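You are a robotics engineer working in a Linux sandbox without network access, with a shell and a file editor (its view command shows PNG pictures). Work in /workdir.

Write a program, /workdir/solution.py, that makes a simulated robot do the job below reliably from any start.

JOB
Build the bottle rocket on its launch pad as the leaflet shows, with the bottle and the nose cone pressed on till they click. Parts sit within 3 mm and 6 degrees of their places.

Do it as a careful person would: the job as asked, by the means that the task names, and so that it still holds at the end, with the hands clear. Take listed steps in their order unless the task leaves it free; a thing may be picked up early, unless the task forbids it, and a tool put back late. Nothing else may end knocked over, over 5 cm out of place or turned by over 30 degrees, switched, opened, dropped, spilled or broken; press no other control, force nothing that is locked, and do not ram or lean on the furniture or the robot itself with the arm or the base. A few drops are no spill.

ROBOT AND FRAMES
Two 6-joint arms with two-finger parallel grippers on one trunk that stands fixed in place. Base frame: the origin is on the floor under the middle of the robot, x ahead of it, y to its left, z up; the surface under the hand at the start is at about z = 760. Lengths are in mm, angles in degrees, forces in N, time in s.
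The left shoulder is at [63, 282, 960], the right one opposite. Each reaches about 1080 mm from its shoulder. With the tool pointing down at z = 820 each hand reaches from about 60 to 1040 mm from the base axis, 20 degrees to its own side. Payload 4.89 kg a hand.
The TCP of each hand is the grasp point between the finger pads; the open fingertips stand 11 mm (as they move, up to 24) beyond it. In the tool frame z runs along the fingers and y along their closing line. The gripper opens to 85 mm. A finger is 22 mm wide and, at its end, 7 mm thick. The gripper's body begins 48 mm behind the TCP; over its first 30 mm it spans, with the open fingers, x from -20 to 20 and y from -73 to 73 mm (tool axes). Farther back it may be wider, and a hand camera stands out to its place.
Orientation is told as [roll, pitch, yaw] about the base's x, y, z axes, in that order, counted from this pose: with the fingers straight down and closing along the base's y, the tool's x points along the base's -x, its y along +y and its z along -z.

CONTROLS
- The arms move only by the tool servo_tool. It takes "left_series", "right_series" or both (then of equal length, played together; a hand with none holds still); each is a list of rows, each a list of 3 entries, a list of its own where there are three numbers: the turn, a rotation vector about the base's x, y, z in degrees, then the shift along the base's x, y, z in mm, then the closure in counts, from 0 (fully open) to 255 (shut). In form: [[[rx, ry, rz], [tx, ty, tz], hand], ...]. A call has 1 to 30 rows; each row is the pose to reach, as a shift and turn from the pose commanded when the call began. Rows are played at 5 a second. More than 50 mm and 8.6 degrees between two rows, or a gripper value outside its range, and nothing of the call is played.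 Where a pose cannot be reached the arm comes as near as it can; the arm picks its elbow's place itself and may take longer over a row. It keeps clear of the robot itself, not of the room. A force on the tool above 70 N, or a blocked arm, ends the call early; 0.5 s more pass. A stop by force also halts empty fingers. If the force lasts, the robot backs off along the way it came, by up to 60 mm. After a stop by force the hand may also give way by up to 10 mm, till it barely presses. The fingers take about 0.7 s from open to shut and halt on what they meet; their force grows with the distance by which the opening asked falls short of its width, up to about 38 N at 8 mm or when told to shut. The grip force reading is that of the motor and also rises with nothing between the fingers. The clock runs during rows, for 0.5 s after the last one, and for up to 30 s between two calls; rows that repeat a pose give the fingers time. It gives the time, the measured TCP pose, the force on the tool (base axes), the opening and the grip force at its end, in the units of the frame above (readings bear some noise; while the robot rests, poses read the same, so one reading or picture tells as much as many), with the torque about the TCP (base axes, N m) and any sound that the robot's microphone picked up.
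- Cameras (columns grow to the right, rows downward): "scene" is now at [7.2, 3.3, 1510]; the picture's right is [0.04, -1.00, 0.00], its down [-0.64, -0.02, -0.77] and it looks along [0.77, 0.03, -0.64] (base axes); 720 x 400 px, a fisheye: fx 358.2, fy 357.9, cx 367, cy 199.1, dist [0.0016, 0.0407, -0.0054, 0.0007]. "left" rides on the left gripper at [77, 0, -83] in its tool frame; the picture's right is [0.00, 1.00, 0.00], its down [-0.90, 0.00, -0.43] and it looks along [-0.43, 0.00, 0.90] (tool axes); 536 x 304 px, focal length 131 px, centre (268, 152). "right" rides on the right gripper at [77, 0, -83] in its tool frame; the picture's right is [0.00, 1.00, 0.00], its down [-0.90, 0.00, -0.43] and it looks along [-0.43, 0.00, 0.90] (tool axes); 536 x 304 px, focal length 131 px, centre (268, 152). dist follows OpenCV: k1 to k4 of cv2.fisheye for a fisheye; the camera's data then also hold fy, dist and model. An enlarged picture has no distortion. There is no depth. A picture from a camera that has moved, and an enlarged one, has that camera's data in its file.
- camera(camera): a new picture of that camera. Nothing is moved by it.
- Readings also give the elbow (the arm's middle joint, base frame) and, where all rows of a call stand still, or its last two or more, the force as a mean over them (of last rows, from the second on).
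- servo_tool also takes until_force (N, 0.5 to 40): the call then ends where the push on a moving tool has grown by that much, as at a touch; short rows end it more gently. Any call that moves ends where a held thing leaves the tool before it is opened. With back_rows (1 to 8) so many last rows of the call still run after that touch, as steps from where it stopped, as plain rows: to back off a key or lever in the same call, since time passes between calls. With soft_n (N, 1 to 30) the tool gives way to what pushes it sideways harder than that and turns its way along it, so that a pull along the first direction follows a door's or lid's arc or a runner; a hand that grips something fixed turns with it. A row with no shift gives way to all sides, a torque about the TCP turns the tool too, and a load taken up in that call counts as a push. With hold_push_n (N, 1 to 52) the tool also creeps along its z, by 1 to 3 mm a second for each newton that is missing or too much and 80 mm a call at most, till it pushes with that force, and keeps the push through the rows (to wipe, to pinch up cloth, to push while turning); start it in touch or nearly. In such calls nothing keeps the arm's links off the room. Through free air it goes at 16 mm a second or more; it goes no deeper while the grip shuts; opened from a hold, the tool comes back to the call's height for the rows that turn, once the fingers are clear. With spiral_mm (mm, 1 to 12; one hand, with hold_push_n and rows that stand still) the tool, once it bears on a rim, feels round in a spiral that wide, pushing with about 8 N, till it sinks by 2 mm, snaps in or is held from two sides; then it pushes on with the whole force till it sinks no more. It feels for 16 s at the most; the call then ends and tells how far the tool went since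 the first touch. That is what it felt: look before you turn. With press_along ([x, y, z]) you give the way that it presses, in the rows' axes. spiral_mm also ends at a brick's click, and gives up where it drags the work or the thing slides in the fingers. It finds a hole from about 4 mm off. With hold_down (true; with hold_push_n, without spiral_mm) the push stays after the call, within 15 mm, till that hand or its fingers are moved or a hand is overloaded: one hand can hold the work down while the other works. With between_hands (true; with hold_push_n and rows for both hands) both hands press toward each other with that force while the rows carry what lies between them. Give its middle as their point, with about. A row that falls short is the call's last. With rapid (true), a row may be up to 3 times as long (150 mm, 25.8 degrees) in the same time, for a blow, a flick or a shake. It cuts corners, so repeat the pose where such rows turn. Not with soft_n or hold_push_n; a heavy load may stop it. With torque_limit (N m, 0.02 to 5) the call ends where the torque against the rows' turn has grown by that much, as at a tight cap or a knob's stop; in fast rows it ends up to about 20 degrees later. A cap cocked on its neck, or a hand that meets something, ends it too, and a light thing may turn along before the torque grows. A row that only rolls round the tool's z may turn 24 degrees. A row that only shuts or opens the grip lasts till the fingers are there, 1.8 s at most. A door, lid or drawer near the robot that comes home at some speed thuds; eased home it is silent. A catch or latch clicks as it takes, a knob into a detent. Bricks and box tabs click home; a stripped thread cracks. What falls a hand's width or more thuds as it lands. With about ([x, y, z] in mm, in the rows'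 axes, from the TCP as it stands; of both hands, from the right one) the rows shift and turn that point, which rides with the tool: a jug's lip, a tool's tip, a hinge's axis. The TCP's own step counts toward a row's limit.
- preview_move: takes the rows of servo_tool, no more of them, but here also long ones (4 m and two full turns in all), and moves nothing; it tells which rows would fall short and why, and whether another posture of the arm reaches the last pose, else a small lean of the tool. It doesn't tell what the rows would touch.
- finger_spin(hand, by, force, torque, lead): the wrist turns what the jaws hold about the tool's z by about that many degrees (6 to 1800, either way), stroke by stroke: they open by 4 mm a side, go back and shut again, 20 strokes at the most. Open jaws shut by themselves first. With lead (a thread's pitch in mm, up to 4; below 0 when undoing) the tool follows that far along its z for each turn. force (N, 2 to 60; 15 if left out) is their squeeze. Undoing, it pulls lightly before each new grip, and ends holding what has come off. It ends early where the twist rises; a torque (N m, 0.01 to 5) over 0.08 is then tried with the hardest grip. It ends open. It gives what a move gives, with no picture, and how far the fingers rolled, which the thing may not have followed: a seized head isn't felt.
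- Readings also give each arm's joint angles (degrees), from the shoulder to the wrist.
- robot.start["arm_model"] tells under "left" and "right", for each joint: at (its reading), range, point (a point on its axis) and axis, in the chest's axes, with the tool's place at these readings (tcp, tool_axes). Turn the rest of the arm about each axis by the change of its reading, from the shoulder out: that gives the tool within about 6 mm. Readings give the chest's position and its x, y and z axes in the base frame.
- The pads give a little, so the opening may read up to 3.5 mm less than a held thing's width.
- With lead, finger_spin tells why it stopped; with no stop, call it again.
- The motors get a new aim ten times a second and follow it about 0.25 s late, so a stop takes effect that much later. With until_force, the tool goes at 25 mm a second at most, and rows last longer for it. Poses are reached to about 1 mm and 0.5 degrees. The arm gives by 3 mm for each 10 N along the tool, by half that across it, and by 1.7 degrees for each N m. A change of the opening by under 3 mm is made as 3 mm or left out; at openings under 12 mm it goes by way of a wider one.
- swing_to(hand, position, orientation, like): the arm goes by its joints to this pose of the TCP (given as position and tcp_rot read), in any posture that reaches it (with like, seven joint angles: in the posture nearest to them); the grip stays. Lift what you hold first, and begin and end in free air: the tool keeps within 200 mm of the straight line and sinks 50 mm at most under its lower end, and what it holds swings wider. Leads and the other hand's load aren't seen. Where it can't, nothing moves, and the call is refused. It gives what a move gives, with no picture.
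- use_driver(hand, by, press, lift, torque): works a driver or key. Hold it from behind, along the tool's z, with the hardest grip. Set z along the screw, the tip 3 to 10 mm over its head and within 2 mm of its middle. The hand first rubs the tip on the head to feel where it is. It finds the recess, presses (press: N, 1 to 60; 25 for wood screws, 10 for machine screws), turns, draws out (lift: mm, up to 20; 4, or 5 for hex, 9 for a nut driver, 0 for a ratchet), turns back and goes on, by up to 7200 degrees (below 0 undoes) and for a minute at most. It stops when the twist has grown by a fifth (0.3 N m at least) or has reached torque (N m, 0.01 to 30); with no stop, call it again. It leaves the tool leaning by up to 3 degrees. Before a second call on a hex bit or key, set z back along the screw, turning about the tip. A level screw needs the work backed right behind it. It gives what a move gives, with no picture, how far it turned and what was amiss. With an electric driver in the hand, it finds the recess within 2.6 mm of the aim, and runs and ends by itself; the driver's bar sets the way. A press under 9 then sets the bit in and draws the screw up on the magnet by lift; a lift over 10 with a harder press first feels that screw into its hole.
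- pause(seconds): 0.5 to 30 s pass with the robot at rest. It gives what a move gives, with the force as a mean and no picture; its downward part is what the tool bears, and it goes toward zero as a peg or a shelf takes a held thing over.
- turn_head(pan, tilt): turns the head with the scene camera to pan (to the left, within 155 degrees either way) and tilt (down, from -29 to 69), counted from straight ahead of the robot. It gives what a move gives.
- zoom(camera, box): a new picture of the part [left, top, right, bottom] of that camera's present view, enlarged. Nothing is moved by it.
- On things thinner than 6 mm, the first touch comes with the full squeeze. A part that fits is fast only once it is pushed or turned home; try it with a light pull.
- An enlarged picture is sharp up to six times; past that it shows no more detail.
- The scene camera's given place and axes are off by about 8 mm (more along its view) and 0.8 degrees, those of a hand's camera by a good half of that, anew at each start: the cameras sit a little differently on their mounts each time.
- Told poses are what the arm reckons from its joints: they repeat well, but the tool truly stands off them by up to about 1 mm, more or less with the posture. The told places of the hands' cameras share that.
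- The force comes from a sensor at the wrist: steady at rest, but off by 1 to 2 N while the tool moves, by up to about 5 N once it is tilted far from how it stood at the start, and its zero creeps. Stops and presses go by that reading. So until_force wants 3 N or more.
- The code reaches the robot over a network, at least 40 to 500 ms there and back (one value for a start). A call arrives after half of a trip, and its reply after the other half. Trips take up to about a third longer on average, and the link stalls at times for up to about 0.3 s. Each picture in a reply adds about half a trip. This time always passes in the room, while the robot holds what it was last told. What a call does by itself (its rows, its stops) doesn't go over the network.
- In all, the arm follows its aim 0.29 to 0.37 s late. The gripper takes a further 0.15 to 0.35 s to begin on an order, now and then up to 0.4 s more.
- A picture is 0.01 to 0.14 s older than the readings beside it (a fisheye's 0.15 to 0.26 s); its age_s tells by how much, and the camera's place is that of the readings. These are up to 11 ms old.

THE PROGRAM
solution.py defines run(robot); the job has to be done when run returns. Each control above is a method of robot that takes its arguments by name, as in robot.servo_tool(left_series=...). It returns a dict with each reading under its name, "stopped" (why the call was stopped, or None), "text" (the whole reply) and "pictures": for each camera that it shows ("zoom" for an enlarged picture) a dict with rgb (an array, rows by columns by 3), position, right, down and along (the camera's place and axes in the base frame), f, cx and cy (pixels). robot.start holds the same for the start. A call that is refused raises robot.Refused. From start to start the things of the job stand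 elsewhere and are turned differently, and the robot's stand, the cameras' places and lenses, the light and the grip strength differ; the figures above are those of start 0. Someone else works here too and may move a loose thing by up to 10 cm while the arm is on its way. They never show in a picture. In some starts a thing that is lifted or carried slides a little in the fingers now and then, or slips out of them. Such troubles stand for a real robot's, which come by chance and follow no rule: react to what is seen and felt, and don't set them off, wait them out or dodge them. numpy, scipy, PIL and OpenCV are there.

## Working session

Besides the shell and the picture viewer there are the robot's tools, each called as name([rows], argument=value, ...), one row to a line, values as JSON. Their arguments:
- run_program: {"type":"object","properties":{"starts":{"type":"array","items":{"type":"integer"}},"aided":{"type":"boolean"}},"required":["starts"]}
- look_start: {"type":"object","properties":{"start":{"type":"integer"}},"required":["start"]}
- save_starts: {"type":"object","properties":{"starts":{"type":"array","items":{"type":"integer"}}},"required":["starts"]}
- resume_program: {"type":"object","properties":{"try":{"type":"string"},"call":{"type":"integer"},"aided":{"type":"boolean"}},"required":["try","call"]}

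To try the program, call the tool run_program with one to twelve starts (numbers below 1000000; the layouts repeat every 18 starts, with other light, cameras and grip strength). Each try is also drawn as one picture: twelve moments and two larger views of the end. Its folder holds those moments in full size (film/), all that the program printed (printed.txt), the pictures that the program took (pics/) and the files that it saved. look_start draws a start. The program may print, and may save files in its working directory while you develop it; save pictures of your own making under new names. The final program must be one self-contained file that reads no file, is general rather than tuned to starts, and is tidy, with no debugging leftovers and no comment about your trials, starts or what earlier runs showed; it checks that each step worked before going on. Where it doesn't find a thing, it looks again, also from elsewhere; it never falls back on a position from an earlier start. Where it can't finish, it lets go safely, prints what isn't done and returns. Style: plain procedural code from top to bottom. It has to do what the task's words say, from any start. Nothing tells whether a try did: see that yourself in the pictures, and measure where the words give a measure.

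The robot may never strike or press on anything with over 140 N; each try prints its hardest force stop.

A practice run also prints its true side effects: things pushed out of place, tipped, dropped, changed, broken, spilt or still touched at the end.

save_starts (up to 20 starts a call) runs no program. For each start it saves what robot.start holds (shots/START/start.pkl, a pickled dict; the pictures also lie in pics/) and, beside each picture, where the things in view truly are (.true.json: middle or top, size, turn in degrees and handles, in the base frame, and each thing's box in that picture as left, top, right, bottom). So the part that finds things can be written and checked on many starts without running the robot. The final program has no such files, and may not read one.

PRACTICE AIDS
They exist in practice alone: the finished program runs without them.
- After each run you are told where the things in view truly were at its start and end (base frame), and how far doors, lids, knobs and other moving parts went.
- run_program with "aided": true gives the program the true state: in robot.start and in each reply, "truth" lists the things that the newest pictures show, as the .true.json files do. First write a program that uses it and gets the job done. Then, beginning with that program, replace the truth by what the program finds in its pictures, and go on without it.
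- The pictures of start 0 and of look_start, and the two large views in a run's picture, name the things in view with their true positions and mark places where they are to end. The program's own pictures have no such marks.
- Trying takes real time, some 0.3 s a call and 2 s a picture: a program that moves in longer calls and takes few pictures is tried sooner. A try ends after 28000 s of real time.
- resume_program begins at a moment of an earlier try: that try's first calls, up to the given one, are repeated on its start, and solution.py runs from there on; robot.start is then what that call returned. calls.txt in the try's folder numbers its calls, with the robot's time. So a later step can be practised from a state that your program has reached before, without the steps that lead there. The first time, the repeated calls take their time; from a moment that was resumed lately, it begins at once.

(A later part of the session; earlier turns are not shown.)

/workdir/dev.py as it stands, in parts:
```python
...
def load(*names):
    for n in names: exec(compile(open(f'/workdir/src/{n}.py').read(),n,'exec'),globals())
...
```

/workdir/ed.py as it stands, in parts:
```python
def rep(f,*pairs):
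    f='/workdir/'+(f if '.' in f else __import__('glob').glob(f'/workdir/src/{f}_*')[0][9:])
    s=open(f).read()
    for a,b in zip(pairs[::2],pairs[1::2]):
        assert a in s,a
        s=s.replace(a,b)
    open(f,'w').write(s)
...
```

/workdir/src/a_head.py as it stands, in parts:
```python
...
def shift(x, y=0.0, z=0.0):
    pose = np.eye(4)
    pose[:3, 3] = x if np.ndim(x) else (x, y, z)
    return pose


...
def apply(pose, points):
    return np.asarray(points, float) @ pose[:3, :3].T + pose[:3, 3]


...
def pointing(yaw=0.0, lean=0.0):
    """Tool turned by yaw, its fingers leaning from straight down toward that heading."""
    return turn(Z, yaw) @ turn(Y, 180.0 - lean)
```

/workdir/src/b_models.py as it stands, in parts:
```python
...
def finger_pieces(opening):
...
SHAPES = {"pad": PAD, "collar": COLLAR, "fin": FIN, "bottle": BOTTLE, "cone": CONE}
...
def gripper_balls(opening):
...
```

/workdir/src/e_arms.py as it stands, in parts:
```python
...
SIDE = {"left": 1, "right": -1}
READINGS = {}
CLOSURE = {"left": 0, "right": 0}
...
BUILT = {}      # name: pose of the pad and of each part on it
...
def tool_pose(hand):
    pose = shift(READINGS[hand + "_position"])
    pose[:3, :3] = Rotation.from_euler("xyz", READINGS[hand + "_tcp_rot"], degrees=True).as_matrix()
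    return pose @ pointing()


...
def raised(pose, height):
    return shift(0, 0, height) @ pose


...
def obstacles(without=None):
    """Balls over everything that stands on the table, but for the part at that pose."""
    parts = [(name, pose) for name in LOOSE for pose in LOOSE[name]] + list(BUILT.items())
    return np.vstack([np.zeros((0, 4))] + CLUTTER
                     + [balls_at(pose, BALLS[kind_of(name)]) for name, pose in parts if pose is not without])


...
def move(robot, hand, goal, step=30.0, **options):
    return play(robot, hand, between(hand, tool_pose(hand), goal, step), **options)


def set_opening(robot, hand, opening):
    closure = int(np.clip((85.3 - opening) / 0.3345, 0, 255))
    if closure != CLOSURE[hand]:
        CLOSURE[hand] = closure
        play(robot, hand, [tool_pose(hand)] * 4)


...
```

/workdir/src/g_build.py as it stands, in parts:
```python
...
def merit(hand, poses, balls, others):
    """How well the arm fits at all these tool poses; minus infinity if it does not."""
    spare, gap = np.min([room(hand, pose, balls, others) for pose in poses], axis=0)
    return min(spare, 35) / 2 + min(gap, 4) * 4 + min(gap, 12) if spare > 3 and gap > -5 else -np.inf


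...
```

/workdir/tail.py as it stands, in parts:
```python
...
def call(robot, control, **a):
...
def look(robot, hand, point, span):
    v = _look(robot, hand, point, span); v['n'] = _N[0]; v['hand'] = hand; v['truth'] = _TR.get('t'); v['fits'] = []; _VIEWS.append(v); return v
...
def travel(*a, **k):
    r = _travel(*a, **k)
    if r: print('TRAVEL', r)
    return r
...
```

```bash
cd /workdir && cat src/g_build.py; cat tail.py mk.sh p.sh x.sh ed.py v.py
```

```text
# ---------------------------------------------------------------- taking a part

# Each step: the hand, what the part goes on, and its place on that.
STEPS = {
    "collar": ("left", "pad", shift(0, 0, DECK)),
    "red fin on the right": ("left", "collar", turn(Z, -90) @ shift(24, 0, 3)),
    "red fin on the left": ("left", "collar", turn(Z, 90) @ shift(24, 0, 3)),
    "yellow fin at the back": ("left", "collar", shift(24, 0, 3)),
    "yellow fin in front": ("left", "collar", turn(Z, 180) @ shift(24, 0, 3)),
    "bottle": ("right", "collar", shift(0, 0, 24)),
    "cone": ("right", "bottle", shift(0, 0, 127)),
}
TURNS = {"collar": range(0, 360, 90), "fin": [0], "bottle": range(0, 360, 10), "cone": range(0, 360, 15)}
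WIDTH = {"collar": 58.7, "fin": 4.7, "bottle": 52.8, "cone": 57.1}
DEPTH = {"collar": 56.1, "fin": 40.5, "bottle": 32.0, "cone": 20.0}     # how far a part slides on
PUSH = {"collar": 8.0, "fin": 12.0, "bottle": 25.0, "cone": 25.0}
SQUEEZE = {"collar": 0.0, "fin": 0.0, "bottle": 45.5, "cone": 50.0}
JUST_CLEAR = {"collar": 36.0, "fin": 48.0, "bottle": 50.0, "cone": 70.0}
STAND_OFF = 85.0


def part_of(step):
    return " ".join(step.split()[:2])


def place_of(step):
    _, base, place = STEPS[step]
    return (shift(BUILT["pad"][:3, 3]) if base == "pad" else BUILT[base]) @ place


def grips_for(kind):
    """Tool poses in the part's frame, each with a cost."""
    if kind == "collar":
        return [(lean / 6, shift(0, 0, 36) @ pointing(0, lean)) for lean in (0, 12, 24, 34)]
    if kind == "fin":
        return [(abs(lean) / 6, shift(x, 0, 48) @ pointing(0, lean))
                for x, lean in ((21, 0), (21, 12), (21, 24), (21, 34), (26, -12))]
    if kind == "cone":
        return [(abs(lean - 25) / 6, shift(0, 0, z) @ pointing(0, lean)) for z, lean in ((31, 12), (28, 25), (26, 37), (24, 48))]
    return [(abs(lean - 62) / 5 + abs(z - 102) / 8, shift(0, 0, z) @ pointing(0, lean) @ shift(0, 0, -9))
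            for lean in (50, 60, 70, 78) for z in (74, 88, 102, 116, 128) if lean > 50 or z > 104]


def merit(hand, poses, balls, others):
    """How well the arm fits at all these tool poses; minus infinity if it does not."""
    spare, gap = np.min([room(hand, pose, balls, others) for pose in poses], axis=0)
    return min(spare, 35) / 2 + min(gap, 4) * 4 + min(gap, 12) if spare > 3 and gap > -5 else -np.inf


def best_turn(hand, step, held):
    """The merit of the best turn of the part about its place, and that turn."""
    kind, others = kind_of(step), obstacles()
    balls = gripper_balls(WIDTH[kind] + 6)
    options = []
    for angle in TURNS[kind]:
        tool = place_of(step) @ turn(Z, angle) @ inv(held)
        ease = merit(hand, [tool, raised(tool, DEPTH[kind] + 30)], balls, others)
        options.append((ease - abs(arm_at(hand, tool)[1]) / 30, angle))
    return max(options)


def choose_grip(hand, step):
    """The loose part to take and the tool's pose on it, or None."""
    kind, options = kind_of(step), []
    balls = gripper_balls(WIDTH[kind] + 18)
    for cost, grip in grips_for(kind):
        at_place = best_turn(hand, step, inv(grip))[0]
        for pose in LOOSE[part_of(step)] if at_place > -np.inf else []:
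            others = obstacles(without=pose)
            for angle in TURNS[kind]:
                tool = pose @ turn(Z, angle) @ grip
                if tool[2, 2] < -0.15:
                    way = [tool, tool @ shift(0, 0, -30), tool @ shift(0, 0, -STAND_OFF), raised(tool, 60)]
                    ease = merit(hand, way, balls, others) - abs(arm_at(hand, tool)[1]) / 40 - 20 * abs(tool[2, 1])
                    options.append((ease + at_place - cost, pose, angle, grip))
    best = max(options, key=lambda option: option[0], default=[-np.inf])
    return best[1:] if best[0] > -np.inf else None


def see_again(robot, hand, name, pose):
    """The part's pose from a close picture, or None if it is no longer there."""
    view = look(robot, hand, middle_of(name, pose), 120)
    pose, share = measure_resting(view, name, pose)
    return pose if share > 0.55 else None


def holds(hand, kind):
    return WIDTH[kind] * 0.7 - 2 < opening_of(hand) < WIDTH[kind] + 3


def take(robot, hand, step):
    name, kind = part_of(step), kind_of(step)
    if not LOOSE.get(name) and not search(robot, hand, name):
        return False
    choice = choose_grip(hand, step)
    if choice is None:
        LOOSE.pop(name)
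        return False
    noted, angle, grip = choice
    pose = noted @ turn(Z, angle)
    set_opening(robot, hand, WIDTH[kind] + 18)
    if travel(robot, hand, pose @ grip @ shift(0, 0, -STAND_OFF)):
        return False
    move(robot, hand, pose @ grip @ shift(0, 0, -JUST_CLEAR[kind]), 10)
    pose = see_again(robot, hand, name, pose)
    if pose is None:
        LOOSE.pop(name)
        return False
    move(robot, hand, pose @ grip @ shift(0, 0, -JUST_CLEAR[kind] + 2))
    blocked = move(robot, hand, pose @ grip, 5, until_force=5)
    pose = None if blocked else see_again(robot, hand, name, pose)
    if pose is not None:
        move(robot, hand, pose @ grip, 2, until_force=5)
        set_opening(robot, hand, 49.5 if kind == "bottle" else SQUEEZE[kind])
    if pose is None or not holds(hand, kind):
        set_opening(robot, hand, WIDTH[kind] + 18)
        move(robot, hand, tool_pose(hand) @ shift(0, 0, -STAND_OFF))
        LOOSE.pop(name)
        return False
    LOOSE[name] = [other for other in LOOSE[name] if other is not noted]
    HELD[hand] = (name, inv(grip))
    move(robot, hand, raised(tool_pose(hand), 25), 2 if kind == "bottle" else 5)
    set_opening(robot, hand, SQUEEZE[kind])
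    move(robot, hand, raised(tool_pose(hand), 35), 12)
    return holds(hand, kind)


# ---------------------------------------------------------------- setting a part in its place

def measure_held(robot, hand):
    """Note how the part sits in the fingers now."""
    name, held = HELD[hand]
    view = look(robot, hand, middle_of(name, tool_pose(hand) @ held), 85 if "fin" in name else 115)
    squash = np.diag([1, min(1, (view["opening"] + 0.8) / WIDTH["bottle"]) if name == "bottle" else 1, 1, 1])
    spread = (0.3, 0.3, 0.1, 0.1, 0.1, 0.3) if "fin" in name else (3, 0.5, 3, 0.7, 5, 0.7)
    layers = [([apply(squash @ held, piece) for piece in pieces], colour)
              for pieces, colour in layers_of(name, view, view["tool"] @ held)]
    tool, share = fit([view], layers, view["tool"], spread, 2 if "fin" in name else 4)
    report(view, name, view["tool"] @ held, tool @ held, share)  # DEV
    if share > 0.35:
        HELD[hand] = (name, inv(view["tool"]) @ tool @ held)
    return share > 0.35


def look_past_held(robot, hand, point, span):
    view = look(robot, hand, point, span)
    if hand in HELD:
        name, held = HELD[hand]
        covered = silhouette(view, SHAPES[kind_of(name)], view["tool"] @ held)
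        view["covered"] = cv2.dilate(covered, np.ones((9, 9)))
    return view


def measure_base(robot, hand, base):
    """Note where the part stands that the next one goes on; the rest of the rocket goes with it."""
    view = look_past_held(robot, hand, middle_of(base, BUILT[base]), {"pad": 150, "collar": 80, "bottle": 120}[base])
    pose, share = measure(view, base, BUILT[base], (3, 3, 0.7, 0.3, 0.3, 6), 3)
    if share > 0.35:
        BUILT[base] = pose
    return share > 0.35


def line_up(robot, hand, step, angle, gap):
    """Bring the held part over its place, that far from its first touch."""
    kind = kind_of(step)
    if not (measure_held(robot, hand) and measure_base(robot, hand, STEPS[step][1])):
        return None
    seat = place_of(step) @ turn(Z, angle) @ inv(HELD[hand][1])
    error = norm((tool_pose(hand) @ HELD[hand][1] - place_of(step))[:2, 3])
    move(robot, hand, raised(seat, DEPTH[kind] + gap), 10)
    return seat, error


def set_in(robot, hand, step):
    kind = kind_of(step)
    angle = best_turn(hand, step, HELD[hand][1])[1]
    seat = place_of(step) @ turn(Z, angle) @ inv(HELD[hand][1])
    if travel(robot, hand, raised(seat, DEPTH[kind] + 28)):
        return False
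    for _ in range(3):
        lined = line_up(robot, hand, step, angle, 5)
        if lined is None:
            return False
        seat, error = lined
        if _ and error < 0.6:
            break
    move(robot, hand, raised(seat, 3), 1.2, until_force=5)
    if tool_pose(hand)[2, 3] > seat[2, 3] + 7:
        call(robot, "servo_tool", **{hand + "_series": [[[0, 0, 0], [0, 0, 0], CLOSURE[hand]]] * 3},
             hold_push_n=8, spiral_mm=4, press_along=[0, 0, -1])
    if tool_pose(hand)[2, 3] > seat[2, 3] + 7:
        move(robot, hand, raised(seat, DEPTH[kind] + 10), 5)
        return False
    move(robot, hand, raised(tool_pose(hand), -22), 1, until_force=PUSH[kind])
    BUILT[step] = place_of(step) @ turn(Z, angle if kind != "collar" else 0)
    del HELD[hand]
    set_opening(robot, hand, WIDTH[kind] + 18)
    move(robot, hand, tool_pose(hand) @ shift(0, 0, -70), 10)
    return True


def run(robot):
    READINGS.update(robot.start)
    if not get_bearings(robot):
        print("Nothing is built: the mat, the leaflet or the launch pad was not found.")
        return
    for step, (hand, _, _) in STEPS.items():
        park(robot, "left" if hand == "right" else "right") if step == "bottle" else None
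        for _ in range(4):
            if hand not in HELD and not take(robot, hand, step):
                HELD.pop(hand, None)
                continue
            if set_in(robot, hand, step):
                break
        else:
            print("Not done:", step)
            return
    park(robot, "right")


# ================= dev only
import pickle as _pk, time as _tm, traceback as _tb
np.set_printoptions(precision=1, suppress=True, linewidth=220)
_LOG = []; _N = [0]; _TR = {}; _VIEWS = []
def _p(p): return np.r_[p[:3, 3], heading(p[:3, 0]), angle_between(p[:3, 2], Z)]
_call = call
def call(robot, control, **a):
    r = _call(robot, control, **a); _N[0] += 1
    if r.get('truth'): _TR['t'] = r['truth']
    if control in ('servo_tool', 'pause'):
        h = 'left' if 'left_series' in a else 'right' if 'right_series' in a else _TR.get('h', 'left'); _TR['h'] = h
        o = {k: v for k, v in a.items() if 'series' not in k}
        extra = {k: v for k, v in r.items() if not k.startswith(('left', 'right', 'chest', 'head', 'stopped')) and k not in ('pictures', 'text', 'truth', 'left_mean force', 'stopped', 'time_s') and v}
        print(f"  #{_N[0]} t{r.get('time_s')} {h[0]} n{len(a.get(h+'_series', []))} {o or ''} p{r[h+'_position']} r{r[h+'_tcp_rot']} F{r[h+'_force']} w{r[h+'_grip_width']}/{r[h+'_gripper_force']:.0f}", r['stopped'] or '', extra or '')
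        _LOG.append(r['text'])
    return r
_look = look
def look(robot, hand, point, span):
    v = _look(robot, hand, point, span); v['n'] = _N[0]; v['hand'] = hand; v['truth'] = _TR.get('t'); v['fits'] = []; _VIEWS.append(v); return v
_TN = {'pad': 'launch pad', 'collar': 'fin collar', 'fin': 'rocket fin', 'cone': 'nose cone', 'bottle': 'rocket bottle'}
_CEN = {'pad': (0, 0, 42.5), 'collar': (0, 0, 22.5), 'fin': (24.1, 0, 31), 'cone': (0, 0, 36), 'bottle': (0, 0, 73.5)}
def _err(v, name, pose):
    k = kind_of(name); c = apply(pose, _CEN[k]); T = [t for t in v.get('truth') or [] if t['name'] == _TN[k]]
    if not T: return ''
    t = min(T, key=lambda t: norm(c - t['centre']))
    return f"err{np.r_[c - t['centre'], wrap(heading(pose[:3, 0]) - t['yaw'], 90) if k in ('fin', 'collar') else 0]} tilt{t.get('tilt')}"
_measure = measure; _Q = [0]
def measure(view, name, pose, *a, **k):
    p, s = _measure(view, name, pose, *a, **k)
    if not _Q[0]:
        print(f"    see#{view.get('n')} {name} {_p(p)} moved{(p - pose)[:3, 3]} share {s:.2f} {_err(view, name, p)}")
        view['fits'].append((name, pose, p, s)); view['args'] = (a, k)
    return p, s
def report(view, name, pose, p, s):
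    print(f"    held#{view.get('n')} {name} {_p(p)} moved{(p - pose)[:3, 3]} share {s:.2f} {_err(view, name, p)}")
    view['fits'].append((name, pose, p, s))
_recognise = recognise
def recognise(view, name):
    _Q[0] += 1; r = _recognise(view, name); _Q[0] -= 1
    print(f"    rec#{view.get('n')} {name}", *[f"{_p(p)} {_err(view, name, p)}" for p in r])
    view['fits'] += [(name, p, p, 1) for p in r]
    return r
def _trace(n, show=lambda r: r):
    f = globals()[n]
    def g(*a, **k):
        r = f(*a, **k); print(n.upper(), *[x for x in a if isinstance(x, (str, int, float))], '->', show(r)); return r
    globals()[n] = g
for _n in _TRACE:
    if _n in globals(): _trace(_n)
_trace('choose_grip', lambda r: r and (r[1], r[2][:3, 3], round(angle_between(r[2][:3, 2], -Z))))
_travel = travel
def travel(*a, **k):
    r = _travel(*a, **k)
    if r: print('TRAVEL', r)
    return r
_run = run
def run(robot):
    try: _run(robot)
    except Exception: print(_tb.format_exc())
    keep = ('rgb', 'f', 'centre', 'tool', 'camera', 'opening', 'n', 'hand', 'truth', 'fits', 'covered', 'args')
    _pk.dump(dict(views=[{k: v[k] for k in keep if k in v} for v in _VIEWS], texts=_LOG, scene=SCENE, built=BUILT, loose=LOOSE, mounts=MOUNTS), open('log.pkl', 'wb'))
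    print(' ' * 1600 + 'END', list(BUILT)[-1:], _N[0])
#!/bin/bash
cd /workdir
cat src/*.py > solution.py
if [ "$1" = final ]; then sed -i '/# DEV$/d' solution.py; fi
if [ "$1" != final ]; then echo "_TRACE=['take','set_in','search','get_bearings','calibrate','check','recover']" >> solution.py; cat tail.py >> solution.py; fi
python -m py_compile solution.py && wc -l solution.py
#!/bin/bash
# p.sh run from to
d=$(ls -d runs/$1* | head -1)
sed -e 's/; the commanded pose now lies.*got//' -e 's/the force on the tool changed by as much as was asked/TOUCH/' -e "s/{'until_force': \([0-9.]*\)}/u\1/" -e 's/  */ /g' -e 's/, /,/g' $d/printed.txt | grep -v '^\s*$' | awk -v a=${2:-0} -v b=${3:-9999} '{ if (match($0,/#[0-9]+/)) n=substr($0,RSTART+1,RLENGTH-1)+0; if (n>=a && n<=b) print }'
#!/bin/bash
# x.sh file : experiment run() appended
cd /workdir; cat src/*.py $1 > solution.py; echo "_TRACE=[]" >> solution.py; sed 's/1600/0/' tail.py >> solution.py; python -m py_compile solution.py
def rep(f,*pairs):
    f='/workdir/'+(f if '.' in f else __import__('glob').glob(f'/workdir/src/{f}_*')[0][9:])
    s=open(f).read()
    for a,b in zip(pairs[::2],pairs[1::2]):
        assert a in s,a
        s=s.replace(a,b)
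    open(f,'w').write(s)
def cut(f,a,b,new):
    f=__import__('glob').glob(f'/workdir/src/{f}_*')[0]
    s=open(f).read(); i=s.index(a); j=s.index(b,i) if b else len(s)
    open(f,'w').write(s[:i]+new+s[j:])
# v.py run n n n ... : draw views with fits
from dev import *
import dev
load('d_find'); from dev import *
d=glob.glob(f'runs/{sys.argv[1]}*')[0] if '_' not in sys.argv[1] else 'runs/'+sys.argv[1]
L=pickle.load(open(d+'/log.pkl','rb')); ns=[int(a) for a in sys.argv[2:] if a.isdigit()]; raw='raw' in sys.argv
ims=[];labs=[]; k=1.5 if len(ns)<=4 else 1
for v in L['views']:
    if v['n'] in ns:
        im=cv2.resize(v['rgb'],None,fx=k,fy=k,interpolation=cv2.INTER_CUBIC)
        if not raw:
            for name,p0,p,s in v['fits']: draw(v,layers_of(name,v,p),p,k,im)
        ims.append(im); labs.append(f"{v['n']} "+' '.join(f'{f[0]} {f[3]:.2f}' for f in v['fits']))
sheet(ims,'o.png',cols=min(len(ims),2 if len(ns)<=4 else 3),labels=labs)
```

```bash
cd /workdir && ls runs | tail -5; ./p.sh 012_start0 125 | cut -c1-260
```

```text
010_start4
011_start0
011_start4
012_start0
012_start4
 #125 t253.1 l n30 u5 p[827.1,58.4,851.3] r[0.2,0.5,176.1] F[-1.3,-0.2,0.4] w4.8/35 
 #126 t255.4 l n7 u5 p[827.0,58.3,844.1] r[-0.3,0.0,176.7] F[-1.0,-0.1,0.5] w4.8/35 
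 #127 t258.6 l n23 u12.0 p[827.1,58.0,841.3] r[-0.3,0.4,176.7] F[-0.2,-0.7,0.7] w4.8/35 stopped in row 11 (left hand): TOUCH 
 #128 t261.1 l n5 p[827.1,58.0,841.3] r[-0.3,0.4,176.7] F[0.2,-0.4,0.2] w22.8/0 
 #129 t263.6 l n8 p[826.0,58.0,911.0] r[-0.3,0.4,176.7] F[-0.8,-0.4,0.1] w22.8/0 
SET_IN left yellow fin in front -> True
 #130 t269.4 l n24 p[554.3,299.5,990.0] r[0.2,-0.3,-20.3] F[0.1,-0.4,0.1] w22.8/0 
 #131 t271.2 l n4 p[519.9,329.9,1000.1] r[-0.3,-0.1,0.2] F[-0.6,-1.0,-0.2] w22.8/0 
CHOOSE_GRIP right bottle -> (0,array([ -8.5,0. ,105.1]),70)
 #132 t274.0 r n5 p[520.0,-330.0,999.7] r[0.1,-0.2,0.2] F[-0.5,0.5,-0.2] w71.2/0 
 #133 t277.9 r n15 p[835.6,-156.0,882.2] r[0.5,22.0,91.0] F[-2.0,-0.1,0.3] w71.2/0 
 #134 t279.9 r n5 p[835.5,-168.5,849.8] r[0.4,21.9,90.9] F[-2.2,0.6,0.2] w71.2/0 
 see#135 bottle [ 840.5 -293.1 798.6 -99.8 92.4] moved[ 3.6 -0.4 -0.1] share 0.96 err[ 0.3 -0.7 1.6 0. ] tilt92
 #136 t281.8 r n2 p[838.6,-169.2,846.7] r[0.4,22.4,90.9] F[-2.4,0.5,0.6] w71.2/0 
 #137 t284.9 r n11 u5 p[839.4,-187.8,802.9] r[0.5,22.5,91.4] F[-2.0,0.4,0.4] w71.2/0 
 see#138 bottle [ 840.2 -292.3 797.9 -100.2 92.3] moved[-0.3 0.8 -0.7] share 1.00 err[-0. 0.1 1. 0. ] tilt92
 #139 t286.8 r n2 u5 p[838.5,-187.0,802.1] r[0.5,22.5,90.9] F[-2.3,0.6,0.7] w71.2/0 
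 #140 t289.1 r n5 p[838.5,-187.1,802.0] r[0.5,22.5,90.9] F[-2.0,0.3,0.9] w50.4/3 
 #141 t292.9 r n14 p[838.3,-187.2,827.3] r[0.5,22.5,90.9] F[-2.3,0.6,-0.2] w50.4/3 
 #142 t295.2 r n5 p[838.3,-187.2,827.2] r[0.5,22.5,90.9] F[-2.4,0.2,-0.2] w49.2/12 
 #143 t296.9 r n4 p[838.5,-187.4,862.2] r[0.5,22.5,90.9] F[-2.2,0.5,-0.2] w49.2/13 
TAKE right bottle -> True
 #144 t301.7 r n19 p[863.9,52.0,979.8] r[-1.1,-70.2,27.8] F[0.9,-2.7,-2.4] w49.2/12 
 held#145 bottle [869.8 54. 874. 26.8 1. ] moved[-2.3 -1.3 -0.7] share 0.77 err[-1.5 0. -0.5 0. ] tilt1
 see#146 collar [868.8 56. 790.2 -3.8 0.2] moved[-3.1 0.4 -0.4] share 0.66 err[-2.3 0. 0.7 -0.8] tilt0
 #147 t304.6 r n4 p[860.8,52.6,956.6] r[0.3,-71.3,26.0] F[1.3,-3.0,-2.3] w49.2/12 
 held#148 bottle [868.7 56.4 851.1 26.3 0.5] moved[0.7 0.2 0.1] share 0.79 err[-1.9 -0.8 -0.4 0. ] tilt2
 see#149 collar [869.5 56.3 789.9 -3.5 0.1] moved[ 0.7 0.3 -0.3] share 0.58 err[-1.6 0.4 0.4 -0.5] tilt0
 #150 t307.1 r n2 p[862.9,53.7,957.0] r[-0.5,-70.6,26.8] F[0.9,-2.8,-3.1] w49.2/12 
 held#151 bottle [869.4 56.4 851.3 26.4 0.5] moved[-0.5 -0.1 -0.1] share 0.79 err[-2.3 -0.1 -0.2 0. ] tilt1
 see#152 collar [869.6 56.5 790. -3.4 0.1] moved[0.1 0.2 0.1] share 0.60 err[-1.4 0.5 0.5 -0.4] tilt0
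 #153 t309.6 r n2 p[861.9,53.7,956.4] r[0.3,-71.3,26.0] F[0.9,-2.5,-2.6] w49.2/12 
 #154 t312.2 r n30 u5 p[862.2,53.5,949.6] r[0.3,-71.3,26.0] F[0.5,-3.0,-2.1] w49.2/12 stopped in row 9 (right hand): TOUCH 
 #155 t316.1 r n3 {'hold_push_n': 8,'spiral_mm': 4,'press_along': [0,0,-1]} p[862.1,53.1,924.2] r[-0.3,-71.8,27.1] F[0.8,-3.0,-1.6] w49.2/12 stopped in row 3 (right hand): it sank and bears again,or is held from two sides; the commanded pose is now the measure
 #156 t321.6 r n23 u25.0 p[861.7,53.1,910.0] r[-0.5,-72.6,27.3] F[1.6,-2.7,10.9] w49.2/12 
 #157 t324.4 r n5 p[861.6,53.1,909.7] r[-0.5,-72.6,27.3] F[0.9,-2.7,-2.8] w70.4/0 
 #158 t327.1 r n9 p[802.5,23.6,922.2] r[-1.1,-71.8,27.8] F[1.1,-2.6,-2.8] w70.4/0 
SET_IN right bottle -> True
CHOOSE_GRIP right cone -> (15,array([ 0.,0.,28.]),25)
 #159 t329.4 r n5 p[802.5,23.6,922.2] r[-1.1,-71.8,27.8] F[0.8,-2.5,-2.8] w75.6/0 
 #160 t331.9 r n8 p[790.7,-127.8,874.8] r[0.4,-24.7,16.3] F[0.0,-0.6,-2.0] w75.6/0 
 #161 t333.5 r n3 p[797.0,-125.4,860.8] r[0.2,-25.3,16.4] F[-0.2,-1.3,-1.5] w75.6/0 
 see#162 cone [ 826.5 -117.2 769.4 16.7 0. ] moved[ 1.4 -0.1 0.2] share 0.99 err[-1.5 -0.2 0.4 0. ] tilt0
 #163 t335.4 r n2 p[799.3,-125.4,858.9] r[-0.5,-25.1,17.1] F[-0.1,-0.8,-1.4] w75.6/0 
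 #164 t339.3 r n15 u5 p[826.1,-117.7,797.4] r[0.2,-24.7,16.8] F[-0.3,-1.0,-1.3] w75.6/0 
 see#165 cone [ 827.4 -116.7 769.5 14.5 0. ] moved[0.9 0.5 0.1] share 0.82 err[-0.5 0.3 0.5 0. ] tilt0
 #166 t341.2 r n2 u5 p[827.1,-116.6,797.4] r[0.1,-25.2,14.1] F[-0.4,-0.7,-1.1] w75.6/0 
 #167 t343.7 r n5 p[827.1,-116.5,797.5] r[0.1,-25.2,14.1] F[-0.5,-0.4,-1.1] w57.2/29 
 #168 t345.9 r n6 p[827.4,-116.8,822.5] r[0.1,-25.2,14.1] F[0.2,-0.9,-2.4] w57.2/30 
 #169 t347.6 r n4 p[827.0,-116.9,856.9] r[0.1,-25.2,14.1] F[-0.1,-0.4,-2.2] w57.2/29 
TAKE right cone -> True
 #170 t351.2 r n13 p[870.3,57.3,1017.1] r[-0.3,-25.0,11.9] F[-0.6,-0.6,-2.0] w57.2/30 
 held#171 cone [870.2 57.2 989. 11.7 1.1] moved[-0.1 0. -0.1] share 0.72 err[-0.3 0.6 -0. 0. ] tilt1
 see#172 bottle [871. 56.7 814.6 25.1 0.3] moved[1.4 0.1 0.6] share 0.36 err[ 0.3 -0.2 -4.9 0. ] tilt0
 #173 t354.0 r n4 p[870.9,56.3,995.0] r[0.2,-25.5,9.9] F[-0.1,-0.4,-1.8] w57.2/30 
 held#174 cone [870.9 56.4 966.9 10. 0.8] moved[-0.1 -0. 0. ] share 0.71 err[-0.6 0.6 -0.1 0. ] tilt0
 see#175 bottle [870.5 56.8 815.4 22.6 0.6] moved[-0.5 0.1 0.8] share 0.45 err[ 0.2 -0.1 -4.1 0. ] tilt0
 #176 t356.5 r n2 p[871.9,57.3,996.2] r[0.3,-25.5,7.8] F[-0.5,-1.0,-1.9] w57.2/30 
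 held#177 cone [872. 57.4 968. 7.8 0.7] moved[ 0. -0. -0.] share 0.72 err[-0.6 0.6 0. 0. ] tilt0
 see#178 bottle [869.5 56.8 816.7 19.7 1.1] moved[-1.1 -0. 1.3] share 0.76 err[-0.2 -0. -2.8 0. ] tilt0
 #179 t358.9 r n2 p[872.1,56.5,996.3] r[0.3,-25.5,4.6] F[-0.6,-0.8,-2.1] w57.2/29 
 #180 t363.7 r n19 u5 p[871.1,56.7,975.4] r[0.8,-25.0,4.4] F[-0.4,-0.5,-1.3] w57.2/29 
 #181 t369.2 r n23 u25.0 p[870.8,57.3,967.1] r[1.0,-25.8,4.2] F[-1.9,-1.6,19.3] w57.2/30 {'heard': 'snap,snap'}
 #182 t372.2 r n5 p[871.2,57.2,967.3] r[0.9,-25.7,4.2] F[-0.6,-0.9,-1.8] w75.2/0 
 #183 t374.8 r n8 p[841.0,53.9,1016.3] r[0.4,-25.0,4.5] F[-0.2,-0.9,-1.9] w75.2/0 
SET_IN right cone -> True
 #184 t379.8 r n20 p[520.3,-330.1,1000.1] r[0.5,-0.1,-0.1] F[-0.4,0.2,0.1] w75.2/0 
 END ['cone'] 184
```

```bash
cd /workdir && ls runs/012_start0 runs/012_start0/film; ls shots | head -30; cat shots/0/pics/*scene*.true.json | head -80
```

```text
runs/012_start0:
calls.txt
film
film.png
log.pkl
pics
printed.txt
solution.py

runs/012_start0/film:
00_0s.png
01_23s.png
02_42s.png
03_67s.png
04_85s.png
05_115s.png
06_138s.png
07_180s.png
08_215s.png
09_269s.png
10_322s.png
11_380s.png
0
1
10
11
12
13
14
15
16
17
2
3
4
5
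6
7
8
9
{"time_s": 0.0, "things": [{"name": "launch pad", "centre": [871.0, 57.0, 802.0], "size": [124.0, 124.0, 85.0], "yaw": -82.0, "tilt": 0, "foot_top_z": [760.0, 845.0], "box": [340, 185, 380, 220]}, {"name": "fin collar", "centre": [811.0, 206.0, 791.0], "size": [59.0, 59.0, 45.0], "yaw": 140.0, "tilt": 0, "foot_top_z": [769.0, 814.0], "box": [299, 199, 319, 221]}, {"name": "rocket fin", "centre": [881.0, 324.0, 800.0], "size": [53.0, 10.0, 62.0], "yaw": 5.0, "tilt": 0, "foot_top_z": [769.0, 831.0], "box": [273, 187, 279, 205]}, {"name": "rocket fin", "centre": [884.0, 284.0, 800.0], "size": [53.0, 10.0, 62.0], "yaw": 5.0, "tilt": 0, "foot_top_z": [769.0, 831.0], "box": [287, 187, 291, 205]}, {"name": "rocket fin", "centre": [888.0, 244.0, 800.0], "size": [53.0, 10.0, 62.0], "yaw": 5.0, "tilt": 0, "foot_top_z": [769.0, 831.0]}, {"name": "rocket fin", "centre": [891.0, 204.0, 800.0], "size": [53.0, 10.0, 62.0], "yaw": 5.0, "tilt": 0, "foot_top_z": [769.0, 831.0]}, {"name": "rocket bottle", "centre": [839.0, -219.0, 794.0], "size": [52.0, 52.0, 147.0], "yaw": 4.0, "tilt": 92, "foot_top_z": [757.0, 831.0], "box": [426, 199, 474, 217]}, {"name": "nose cone", "centre": [828.0, -117.0, 805.0], "size": [57.0, 57.0, 72.0], "yaw": -90.0, "tilt": 0, "foot_top_z": [769.0, 841.0], "box": [407, 196, 426, 223]}, {"name": "short bottle sleeve", "centre": [825.0, 455.0, 804.0], "size": [92.0, 92.0, 88.0], "yaw": -90.0, "tilt": 0, "foot_top_z": [760.0, 848.0], "box": [218, 181, 250, 222]}, {"name": "rocket first parts board", "centre": [845.0, 260.0, 770.0], "size": [180.0, 170.0, 20.0], "yaw": -85.0, "tilt": 0, "foot_top_z": [760.0, 780.0], "box": [263, 191, 324, 229]}, {"name": "tall bottle sleeve", "centre": [825.0, 585.0, 817.0], "size": [92.0, 92.0, 115.0], "yaw": -90.0, "tilt":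 0, "foot_top_z": [760.0, 875.0], "box": [178, 174, 215, 220]}, {"name": "plain bank tube", "centre": [955.0, 460.0, 810.0], "size": [92.0, 92.0, 100.0], "yaw": -90.0, "tilt": 0, "foot_top_z": [760.0, 860.0], "box": [233, 162, 260, 196]}, {"name": "glue gun switch", "centre": [865.0, -366.0, 846.0], "moves": "turns", "axis": [-1.0, 0.0, 0.0], "pivot": [865.0, -366.0, 846.0], "now": -12.0, "shut_open": [-12.0, 12.0]}]}
```

View /workdir/runs/012_start0/film.png

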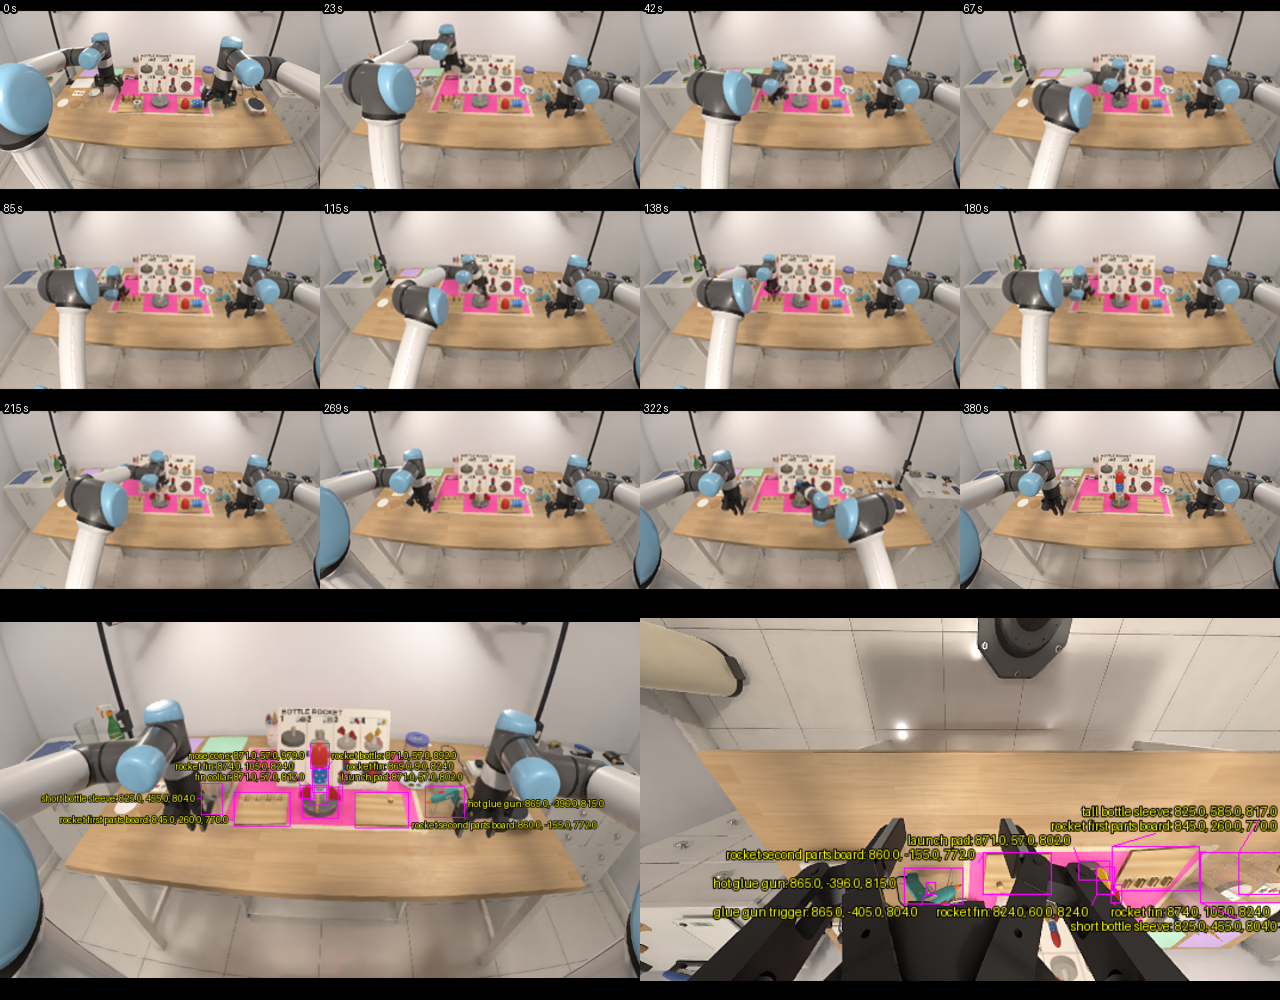

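```bash
cd /workdir && python - <<'E'
import pickle
L=pickle.load(open('runs/012_start0/log.pkl','rb'))
T=L['texts']
for t in T:
    if 'snap' in t or 'sank' in t: print(t[:900]); print('----')
for v in L['views'][-12:]:
    print(v['n'],[(t['name'],t['centre'],t.get('tilt')) for t in v['truth'] if t['name'] in('rocket bottle','nose cone','fin collar','launch pad')])
E
./p.sh 012_start4 140 | cut -c1-220 | grep -v 'see#\|held#' | tail -42
```

```text
time_s: 115.0
left_position: [869.0, 14.4, 841.1]
left_tcp_rot: [0.0, -23.9, -90.6]
left_force: [0.5, -0.9, 2.0]
left_mean force: [0.83, -1.47, 5.71]
left_wrist_torque: [0.23, 0.15, -0.06]
left_grip_width: 4.8
left_gripper_force: 35.2
left_joint angles: [11.9, 62.8, 0.0, 42.2, 109.8, 66.5, -77.7]
left_elbow: [428.1, 335.1, 1155.0]
right_position: [520.0, -330.0, 999.7]
right_tcp_rot: [0.1, -0.2, 0.2]
right_force: [-0.2, -0.1, -0.3]
right_mean force: [-0.19, -0.03, -0.44]
right_wrist_torque: [0.01, -0.02, 0.0]
right_grip_width: 85.2
right_gripper_force: 0.1
right_joint angles: [-5.6, -2.2, 0.0, 113.7, 111.6, 89.9, -5.8]
right_elbow: [43.9, -410.8, 1385.2]
left joints allow a turn about the tool's z of: [90.0, -250.0]
the left tool went since the first touch: [-1.8, 2.6, -39.9]
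chest position: [-0.1, 0.0, 960.0]
chest axes: [[1.0, 0.0, 0.0], [0.0, 1.0, 0.0], [0.0, 0.0, 1.0]]
head pan, tilt
----
time_s: 316.1
left_position: [519.8, 329.9, 1000.2]
left_tcp_rot: [-0.3, 0.0, 0.2]
left_force: [-0.8, -0.6, 0.2]
left_mean force: [-0.58, -0.62, 0.2]
left_wrist_torque: [0.08, -0.09, 0.01]
left_grip_width: 22.8
left_gripper_force: 0.0
left_joint angles: [-5.7, -2.2, 0.0, 113.5, 111.3, 89.7, -5.5]
left_elbow: [44.0, 411.2, 1385.1]
right_position: [862.1, 53.1, 924.2]
right_tcp_rot: [-0.3, -71.8, 27.1]
right_force: [0.8, -3.0, -1.6]
right_mean force: [0.87, -2.88, 0.55]
right_wrist_torque: [0.25, -0.18, 0.32]
right_grip_width: 49.2
right_gripper_force: 12.2
right_joint angles: [20.8, 60.3, 0.0, 72.3, 204.3, 84.3, -2.0]
right_elbow: [403.0, -283.0, 1170.9]
right joints allow a turn about the tool's z of: [170.0, -170.0]
the right tool went since the first touch: [0.1, 0.0, -24.3]
chest position: [-0.1, 0.0, 960.0]
chest axes: [[1.0, 0.0, 0.0001], [0.0, 1.0, 0.0], [-0.0001, 0.0, 1.0]]
head p
----
time_s: 369.2
left_position: [519.3, 329.7, 1000.6]
left_tcp_rot: [-0.3, -0.1, 0.2]
left_force: [-0.5, -0.1, 0.9]
left_wrist_torque: [-0.01, -0.04, 0.0]
left_grip_width: 22.8
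left_gripper_force: 0.1
left_joint angles: [-5.7, -2.2, 0.0, 113.5, 111.3, 89.7, -5.5]
left_elbow: [44.0, 411.2, 1385.1]
right_position: [870.8, 57.3, 967.1]
right_tcp_rot: [1.0, -25.8, 4.2]
right_force: [-1.9, -1.6, 19.3]
right_wrist_torque: [0.06, -0.13, -0.05]
right_grip_width: 57.2
right_gripper_force: 29.6
right_joint angles: [24.3, 56.9, 0.0, 40.4, 121.9, 97.6, 18.2]
right_elbow: [382.0, -266.9, 1192.0]
right joints allow a turn about the tool's z of: [150.0, -190.0]
chest position: [-0.4, -0.0, 960.0]
chest axes: [[1.0, 0.0, 0.0006], [0.0, 1.0, 0.0001], [-0.0006, -0.0001, 1.0]]
head pan, tilt: [2.1, 39.8]
heard: snap, snap
----
148 [('launch pad', [871.0, 57.0, 802.0], 0), ('fin collar', [871.0, 56.0, 812.0], 0), ('rocket bottle', [870.0, 57.0, 925.0], 2), ('nose cone', [828.0, -117.0, 805.0], 0)]
149 [('launch pad', [871.0, 57.0, 802.0], 0), ('fin collar', [871.0, 56.0, 812.0], 0), ('rocket bottle', [870.0, 57.0, 925.0], 2), ('nose cone', [828.0, -117.0, 805.0], 0)]
151 [('launch pad', [871.0, 57.0, 802.0], 0), ('fin collar', [871.0, 56.0, 812.0], 0), ('rocket bottle', [872.0, 57.0, 925.0], 1), ('nose cone', [828.0, -117.0, 805.0], 0)]
152 [('launch pad', [871.0, 57.0, 802.0], 0), ('fin collar', [871.0, 56.0, 812.0], 0), ('rocket bottle', [871.0, 57.0, 925.0], 1), ('nose cone', [828.0, -117.0, 805.0], 0)]
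162 [('launch pad', [871.0, 57.0, 802.0], 0), ('fin collar', [871.0, 57.0, 812.0], 0), ('rocket bottle', [871.0, 57.0, 893.0], 0), ('nose cone', [828.0, -117.0, 805.0], 0)]
165 [('launch pad', [871.0, 57.0, 802.0], 0), ('fin collar', [871.0, 57.0, 812.0], 0), ('rocket bottle', [871.0, 57.0, 893.0], 0), ('nose cone', [828.0, -117.0, 805.0], 0)]
171 [('launch pad', [871.0, 57.0, 802.0], 0), ('fin collar', [871.0, 57.0, 812.0], 0), ('rocket bottle', [871.0, 57.0, 893.0], 0), ('nose cone', [871.0, 57.0, 1025.0], 1)]
172 [('launch pad', [871.0, 57.0, 802.0], 0), ('fin collar', [871.0, 57.0, 812.0], 0), ('rocket bottle', [871.0, 57.0, 893.0], 0), ('nose cone', [871.0, 57.0, 1025.0], 1)]
174 [('launch pad', [871.0, 57.0, 802.0], 0), ('fin collar', [871.0, 57.0, 812.0], 0), ('rocket bottle', [871.0, 57.0, 893.0], 0), ('nose cone', [872.0, 56.0, 1003.0], 0)]
175 [('launch pad', [871.0, 57.0, 802.0], 0), ('fin collar', [871.0, 57.0, 812.0], 0), ('rocket bottle', [871.0, 57.0, 893.0], 0), ('nose cone', [872.0, 56.0, 1003.0], 0)]
177 [('launch pad', [871.0, 57.0, 802.0], 0), ('fin collar', [871.0, 57.0, 812.0], 0), ('rocket bottle', [871.0, 57.0, 893.0], 0), ('nose cone', [873.0, 57.0, 1004.0], 0)]
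178 [('launch pad', [871.0, 57.0, 802.0], 0), ('fin collar', [871.0, 57.0, 812.0], 0), ('rocket bottle', [871.0, 57.0, 893.0], 0), ('nose cone', [873.0, 57.0, 1004.0], 0)]
 #140 t243.0 r n11 u5 p[847.1,-206.2,874.7] r[-0.3,-60.2,10.6] F[-0.2,-1.2,0.8] w71.1/0 
 #142 t244.3 r n2 u5 p[846.3,-204.9,875.6] r[0.4,-59.9,6.9] F[0.4,-1.3,1.3] w71.1/0 
 #143 t246.6 r n5 p[846.3,-204.9,875.8] r[0.4,-59.9,6.9] F[0.3,-1.3,1.7] w51.3/4 
 #144 t250.1 r n14 p[846.4,-204.7,900.1] r[0.4,-59.9,6.9] F[0.8,-1.0,0.1] w51.3/4 
 #145 t252.3 r n5 p[846.2,-205.0,901.1] r[0.4,-59.9,6.9] F[0.9,-1.3,0.2] w50.1/11 
 #146 t253.8 r n4 p[846.3,-204.9,935.8] r[0.4,-59.9,6.9] F[0.3,-1.4,0.9] w50.1/11 
TAKE right bottle -> True
 #147 t256.9 r n11 p[783.6,36.1,980.2] r[-0.1,-59.7,21.6] F[0.0,-1.2,0.6] w50.1/11 
 #150 t258.7 r n4 p[782.6,36.3,958.2] r[0.6,-60.3,20.5] F[-0.4,-1.3,1.0] w50.1/11 
 #153 t260.1 r n2 p[782.6,36.3,958.3] r[0.6,-60.3,20.5] F[-0.5,-1.2,1.0] w50.1/11 
 #154 t266.9 r n30 u5 p[782.3,36.3,926.1] r[1.2,-60.5,19.9] F[0.7,-2.1,2.6] w50.1/11 stopped in row 30 (right hand): TOUCH 
 #155 t272.3 r n23 u25.0 p[782.2,35.9,910.5] r[1.3,-61.1,19.9] F[0.7,-1.9,12.4] w50.1/12 
 #156 t275.2 r n5 p[782.1,35.9,910.7] r[1.2,-61.1,20.0] F[0.0,-1.4,0.9] w70.8/0 
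 #157 t277.6 r n8 p[725.0,14.2,937.7] r[1.4,-60.6,19.7] F[0.8,-1.3,0.9] w70.8/0 
SET_IN right bottle -> True
CHOOSE_GRIP right cone -> (15,array([ 0.,0.,28.]),25)
 #158 t279.8 r n5 p[725.0,14.3,937.7] r[1.4,-60.6,19.7] F[0.9,-1.2,0.9] w74.7/0 
 #159 t282.0 r n7 p[746.8,-138.0,874.1] r[-0.2,-25.1,14.9] F[0.7,-0.9,-0.1] w74.7/0 
 #160 t283.3 r n3 p[753.3,-136.4,860.3] r[-0.1,-24.6,14.9] F[-0.5,-0.7,0.4] w74.7/0 
 #162 t284.7 r n2 p[753.2,-136.3,858.7] r[0.4,-25.2,15.2] F[0.0,-0.5,0.4] w74.7/0 
 #163 t288.4 r n15 u5 p[780.9,-130.1,796.8] r[-0.2,-25.1,15.4] F[-0.1,-1.1,0.6] w74.7/0 
 #165 t289.7 r n2 u5 p[781.9,-128.8,796.7] r[-0.2,-25.1,15.4] F[-0.1,-1.2,0.4] w74.7/0 
 #166 t292.0 r n5 p[781.9,-128.8,796.6] r[-0.2,-25.1,15.4] F[-0.2,-0.9,0.2] w56.7/19 
 #167 t293.9 r n6 p[781.9,-129.0,822.1] r[-0.2,-25.1,15.4] F[0.1,-0.5,-0.2] w56.7/19 
 #168 t295.5 r n4 p[781.6,-129.3,856.7] r[-0.2,-25.1,15.4] F[0.3,-0.6,-0.3] w56.7/19 
TAKE right cone -> True
 #169 t298.9 r n13 p[790.4,39.9,1016.9] r[0.5,-25.2,35.8] F[-0.3,-0.9,0.0] w56.7/19 
 #172 t300.9 r n4 p[792.4,41.4,995.2] r[0.2,-24.4,34.8] F[-0.4,-1.2,0.2] w56.7/19 
 #175 t302.4 r n2 p[792.4,40.4,996.0] r[-0.1,-24.9,33.2] F[-0.1,-0.6,-0.2] w56.7/19 
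 #176 t307.1 r n20 u5 p[792.4,41.0,974.4] r[0.2,-24.4,33.1] F[-0.2,-0.7,0.7] w56.7/19 
 #177 t312.4 r n23 u25.0 p[792.3,41.2,964.0] r[-0.3,-25.0,33.2] F[-1.7,-2.3,19.7] w56.7/19 {'heard': 'snap,snap'}
 #178 t315.6 r n5 p[792.0,41.1,964.3] r[-0.3,-25.1,33.2] F[-0.3,-1.4,0.1] w74.7/0 
 #179 t318.1 r n9 p[767.4,25.0,1015.7] r[0.0,-24.6,33.1] F[-0.3,-0.8,-0.1] w75.3/0 
SET_IN right cone -> True
 #180 t322.1 r n16 p[520.4,-329.4,999.8] r[-0.2,0.1,0.0] F[0.5,0.8,-0.1] w75.3/0 
 END ['cone'] 180
```

```bash
cd /workdir && python - <<'E'
from ed import *
rep('g','shift(0, 0, 24)),','shift(0, 0, 29.5)),','shift(0, 0, 127)),','shift(0, 0, 124.5)),',
 '"bottle": 32.0, "cone": 20.0}','"bottle": 26.5, "cone": 22.5}','"bottle": 25.0, "cone": 25.0}','"bottle": 6.0, "cone": 8.0}',
 '''    move(robot, hand, tool_pose(hand) @ shift(0, 0, -70), 10)
    return True
''','''    move(robot, hand, tool_pose(hand) @ shift(0, 0, -70), 10)
    return kind not in ("bottle", "cone") or press_home(robot, hand, step)


def press_home(robot, hand, step):
    """Press on the part's top with the shut fingers till it clicks."""
    top = apply(BUILT[step], (0, 0, SHAPES[step][-1][:, 2].max()))
    balls, others, options = gripper_balls(0), obstacles(), []
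    for yaw, lean in itertools.product(range(-40, 61, 20), (0, 10, 20, 30)):
        tool = pointing(-SIDE[hand] * yaw, lean)
        corners = apply(tool, np.vstack(finger_pieces(0)))
        tool[:3, 3] = top - corners[corners[:, 2] < corners[:, 2].min() + 0.3].mean(0)
        options.append((merit(hand, [raised(tool, 14), raised(tool, 40)], balls, others) - lean / 5 - abs(yaw - 20) / 40, tool))
    tool = max(options, key=lambda option: option[0])[1]
    set_opening(robot, hand, 0)
    if travel(robot, hand, raised(tool, 25)):
        return False
    move(robot, hand, raised(tool, -4), 2, until_force=4)
    clicked = False
    for force in (8, 6, 6, 6, 6):
        move(robot, hand, raised(tool_pose(hand), -12), 0.8, until_force=force)
        call(robot, "pause", seconds=0.5)
    move(robot, hand, raised(tool, 30), 10)
    return True
''')
E
./mk.sh; sed -n 150,160p runs/012_start0/calls.txt | cut -c1-120
cat > x1.py <<'E'
def run(robot):
    READINGS.update(robot.start)
    BUILT['pad']=shift(871,57,760); BUILT['bottle']=shift(871,57,818.5); CLOSURE['right']=45
    press_home(robot,'right','bottle')
    look(robot,'right',np.array([871,57,900.]),200)
    print([t for t in _TR['t'] if 'bottle' in t['name']])
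E
./x.sh x1.py
```

```text
1130 solution.py
150 307.1 s servo_tool
151 307.4 s zoom
152 308.0 s zoom
153 309.6 s servo_tool
154 312.2 s servo_tool
155 316.1 s servo_tool
156 321.6 s servo_tool
157 324.4 s servo_tool
158 327.1 s servo_tool
159 329.4 s servo_tool
160 331.9 s servo_tool
```

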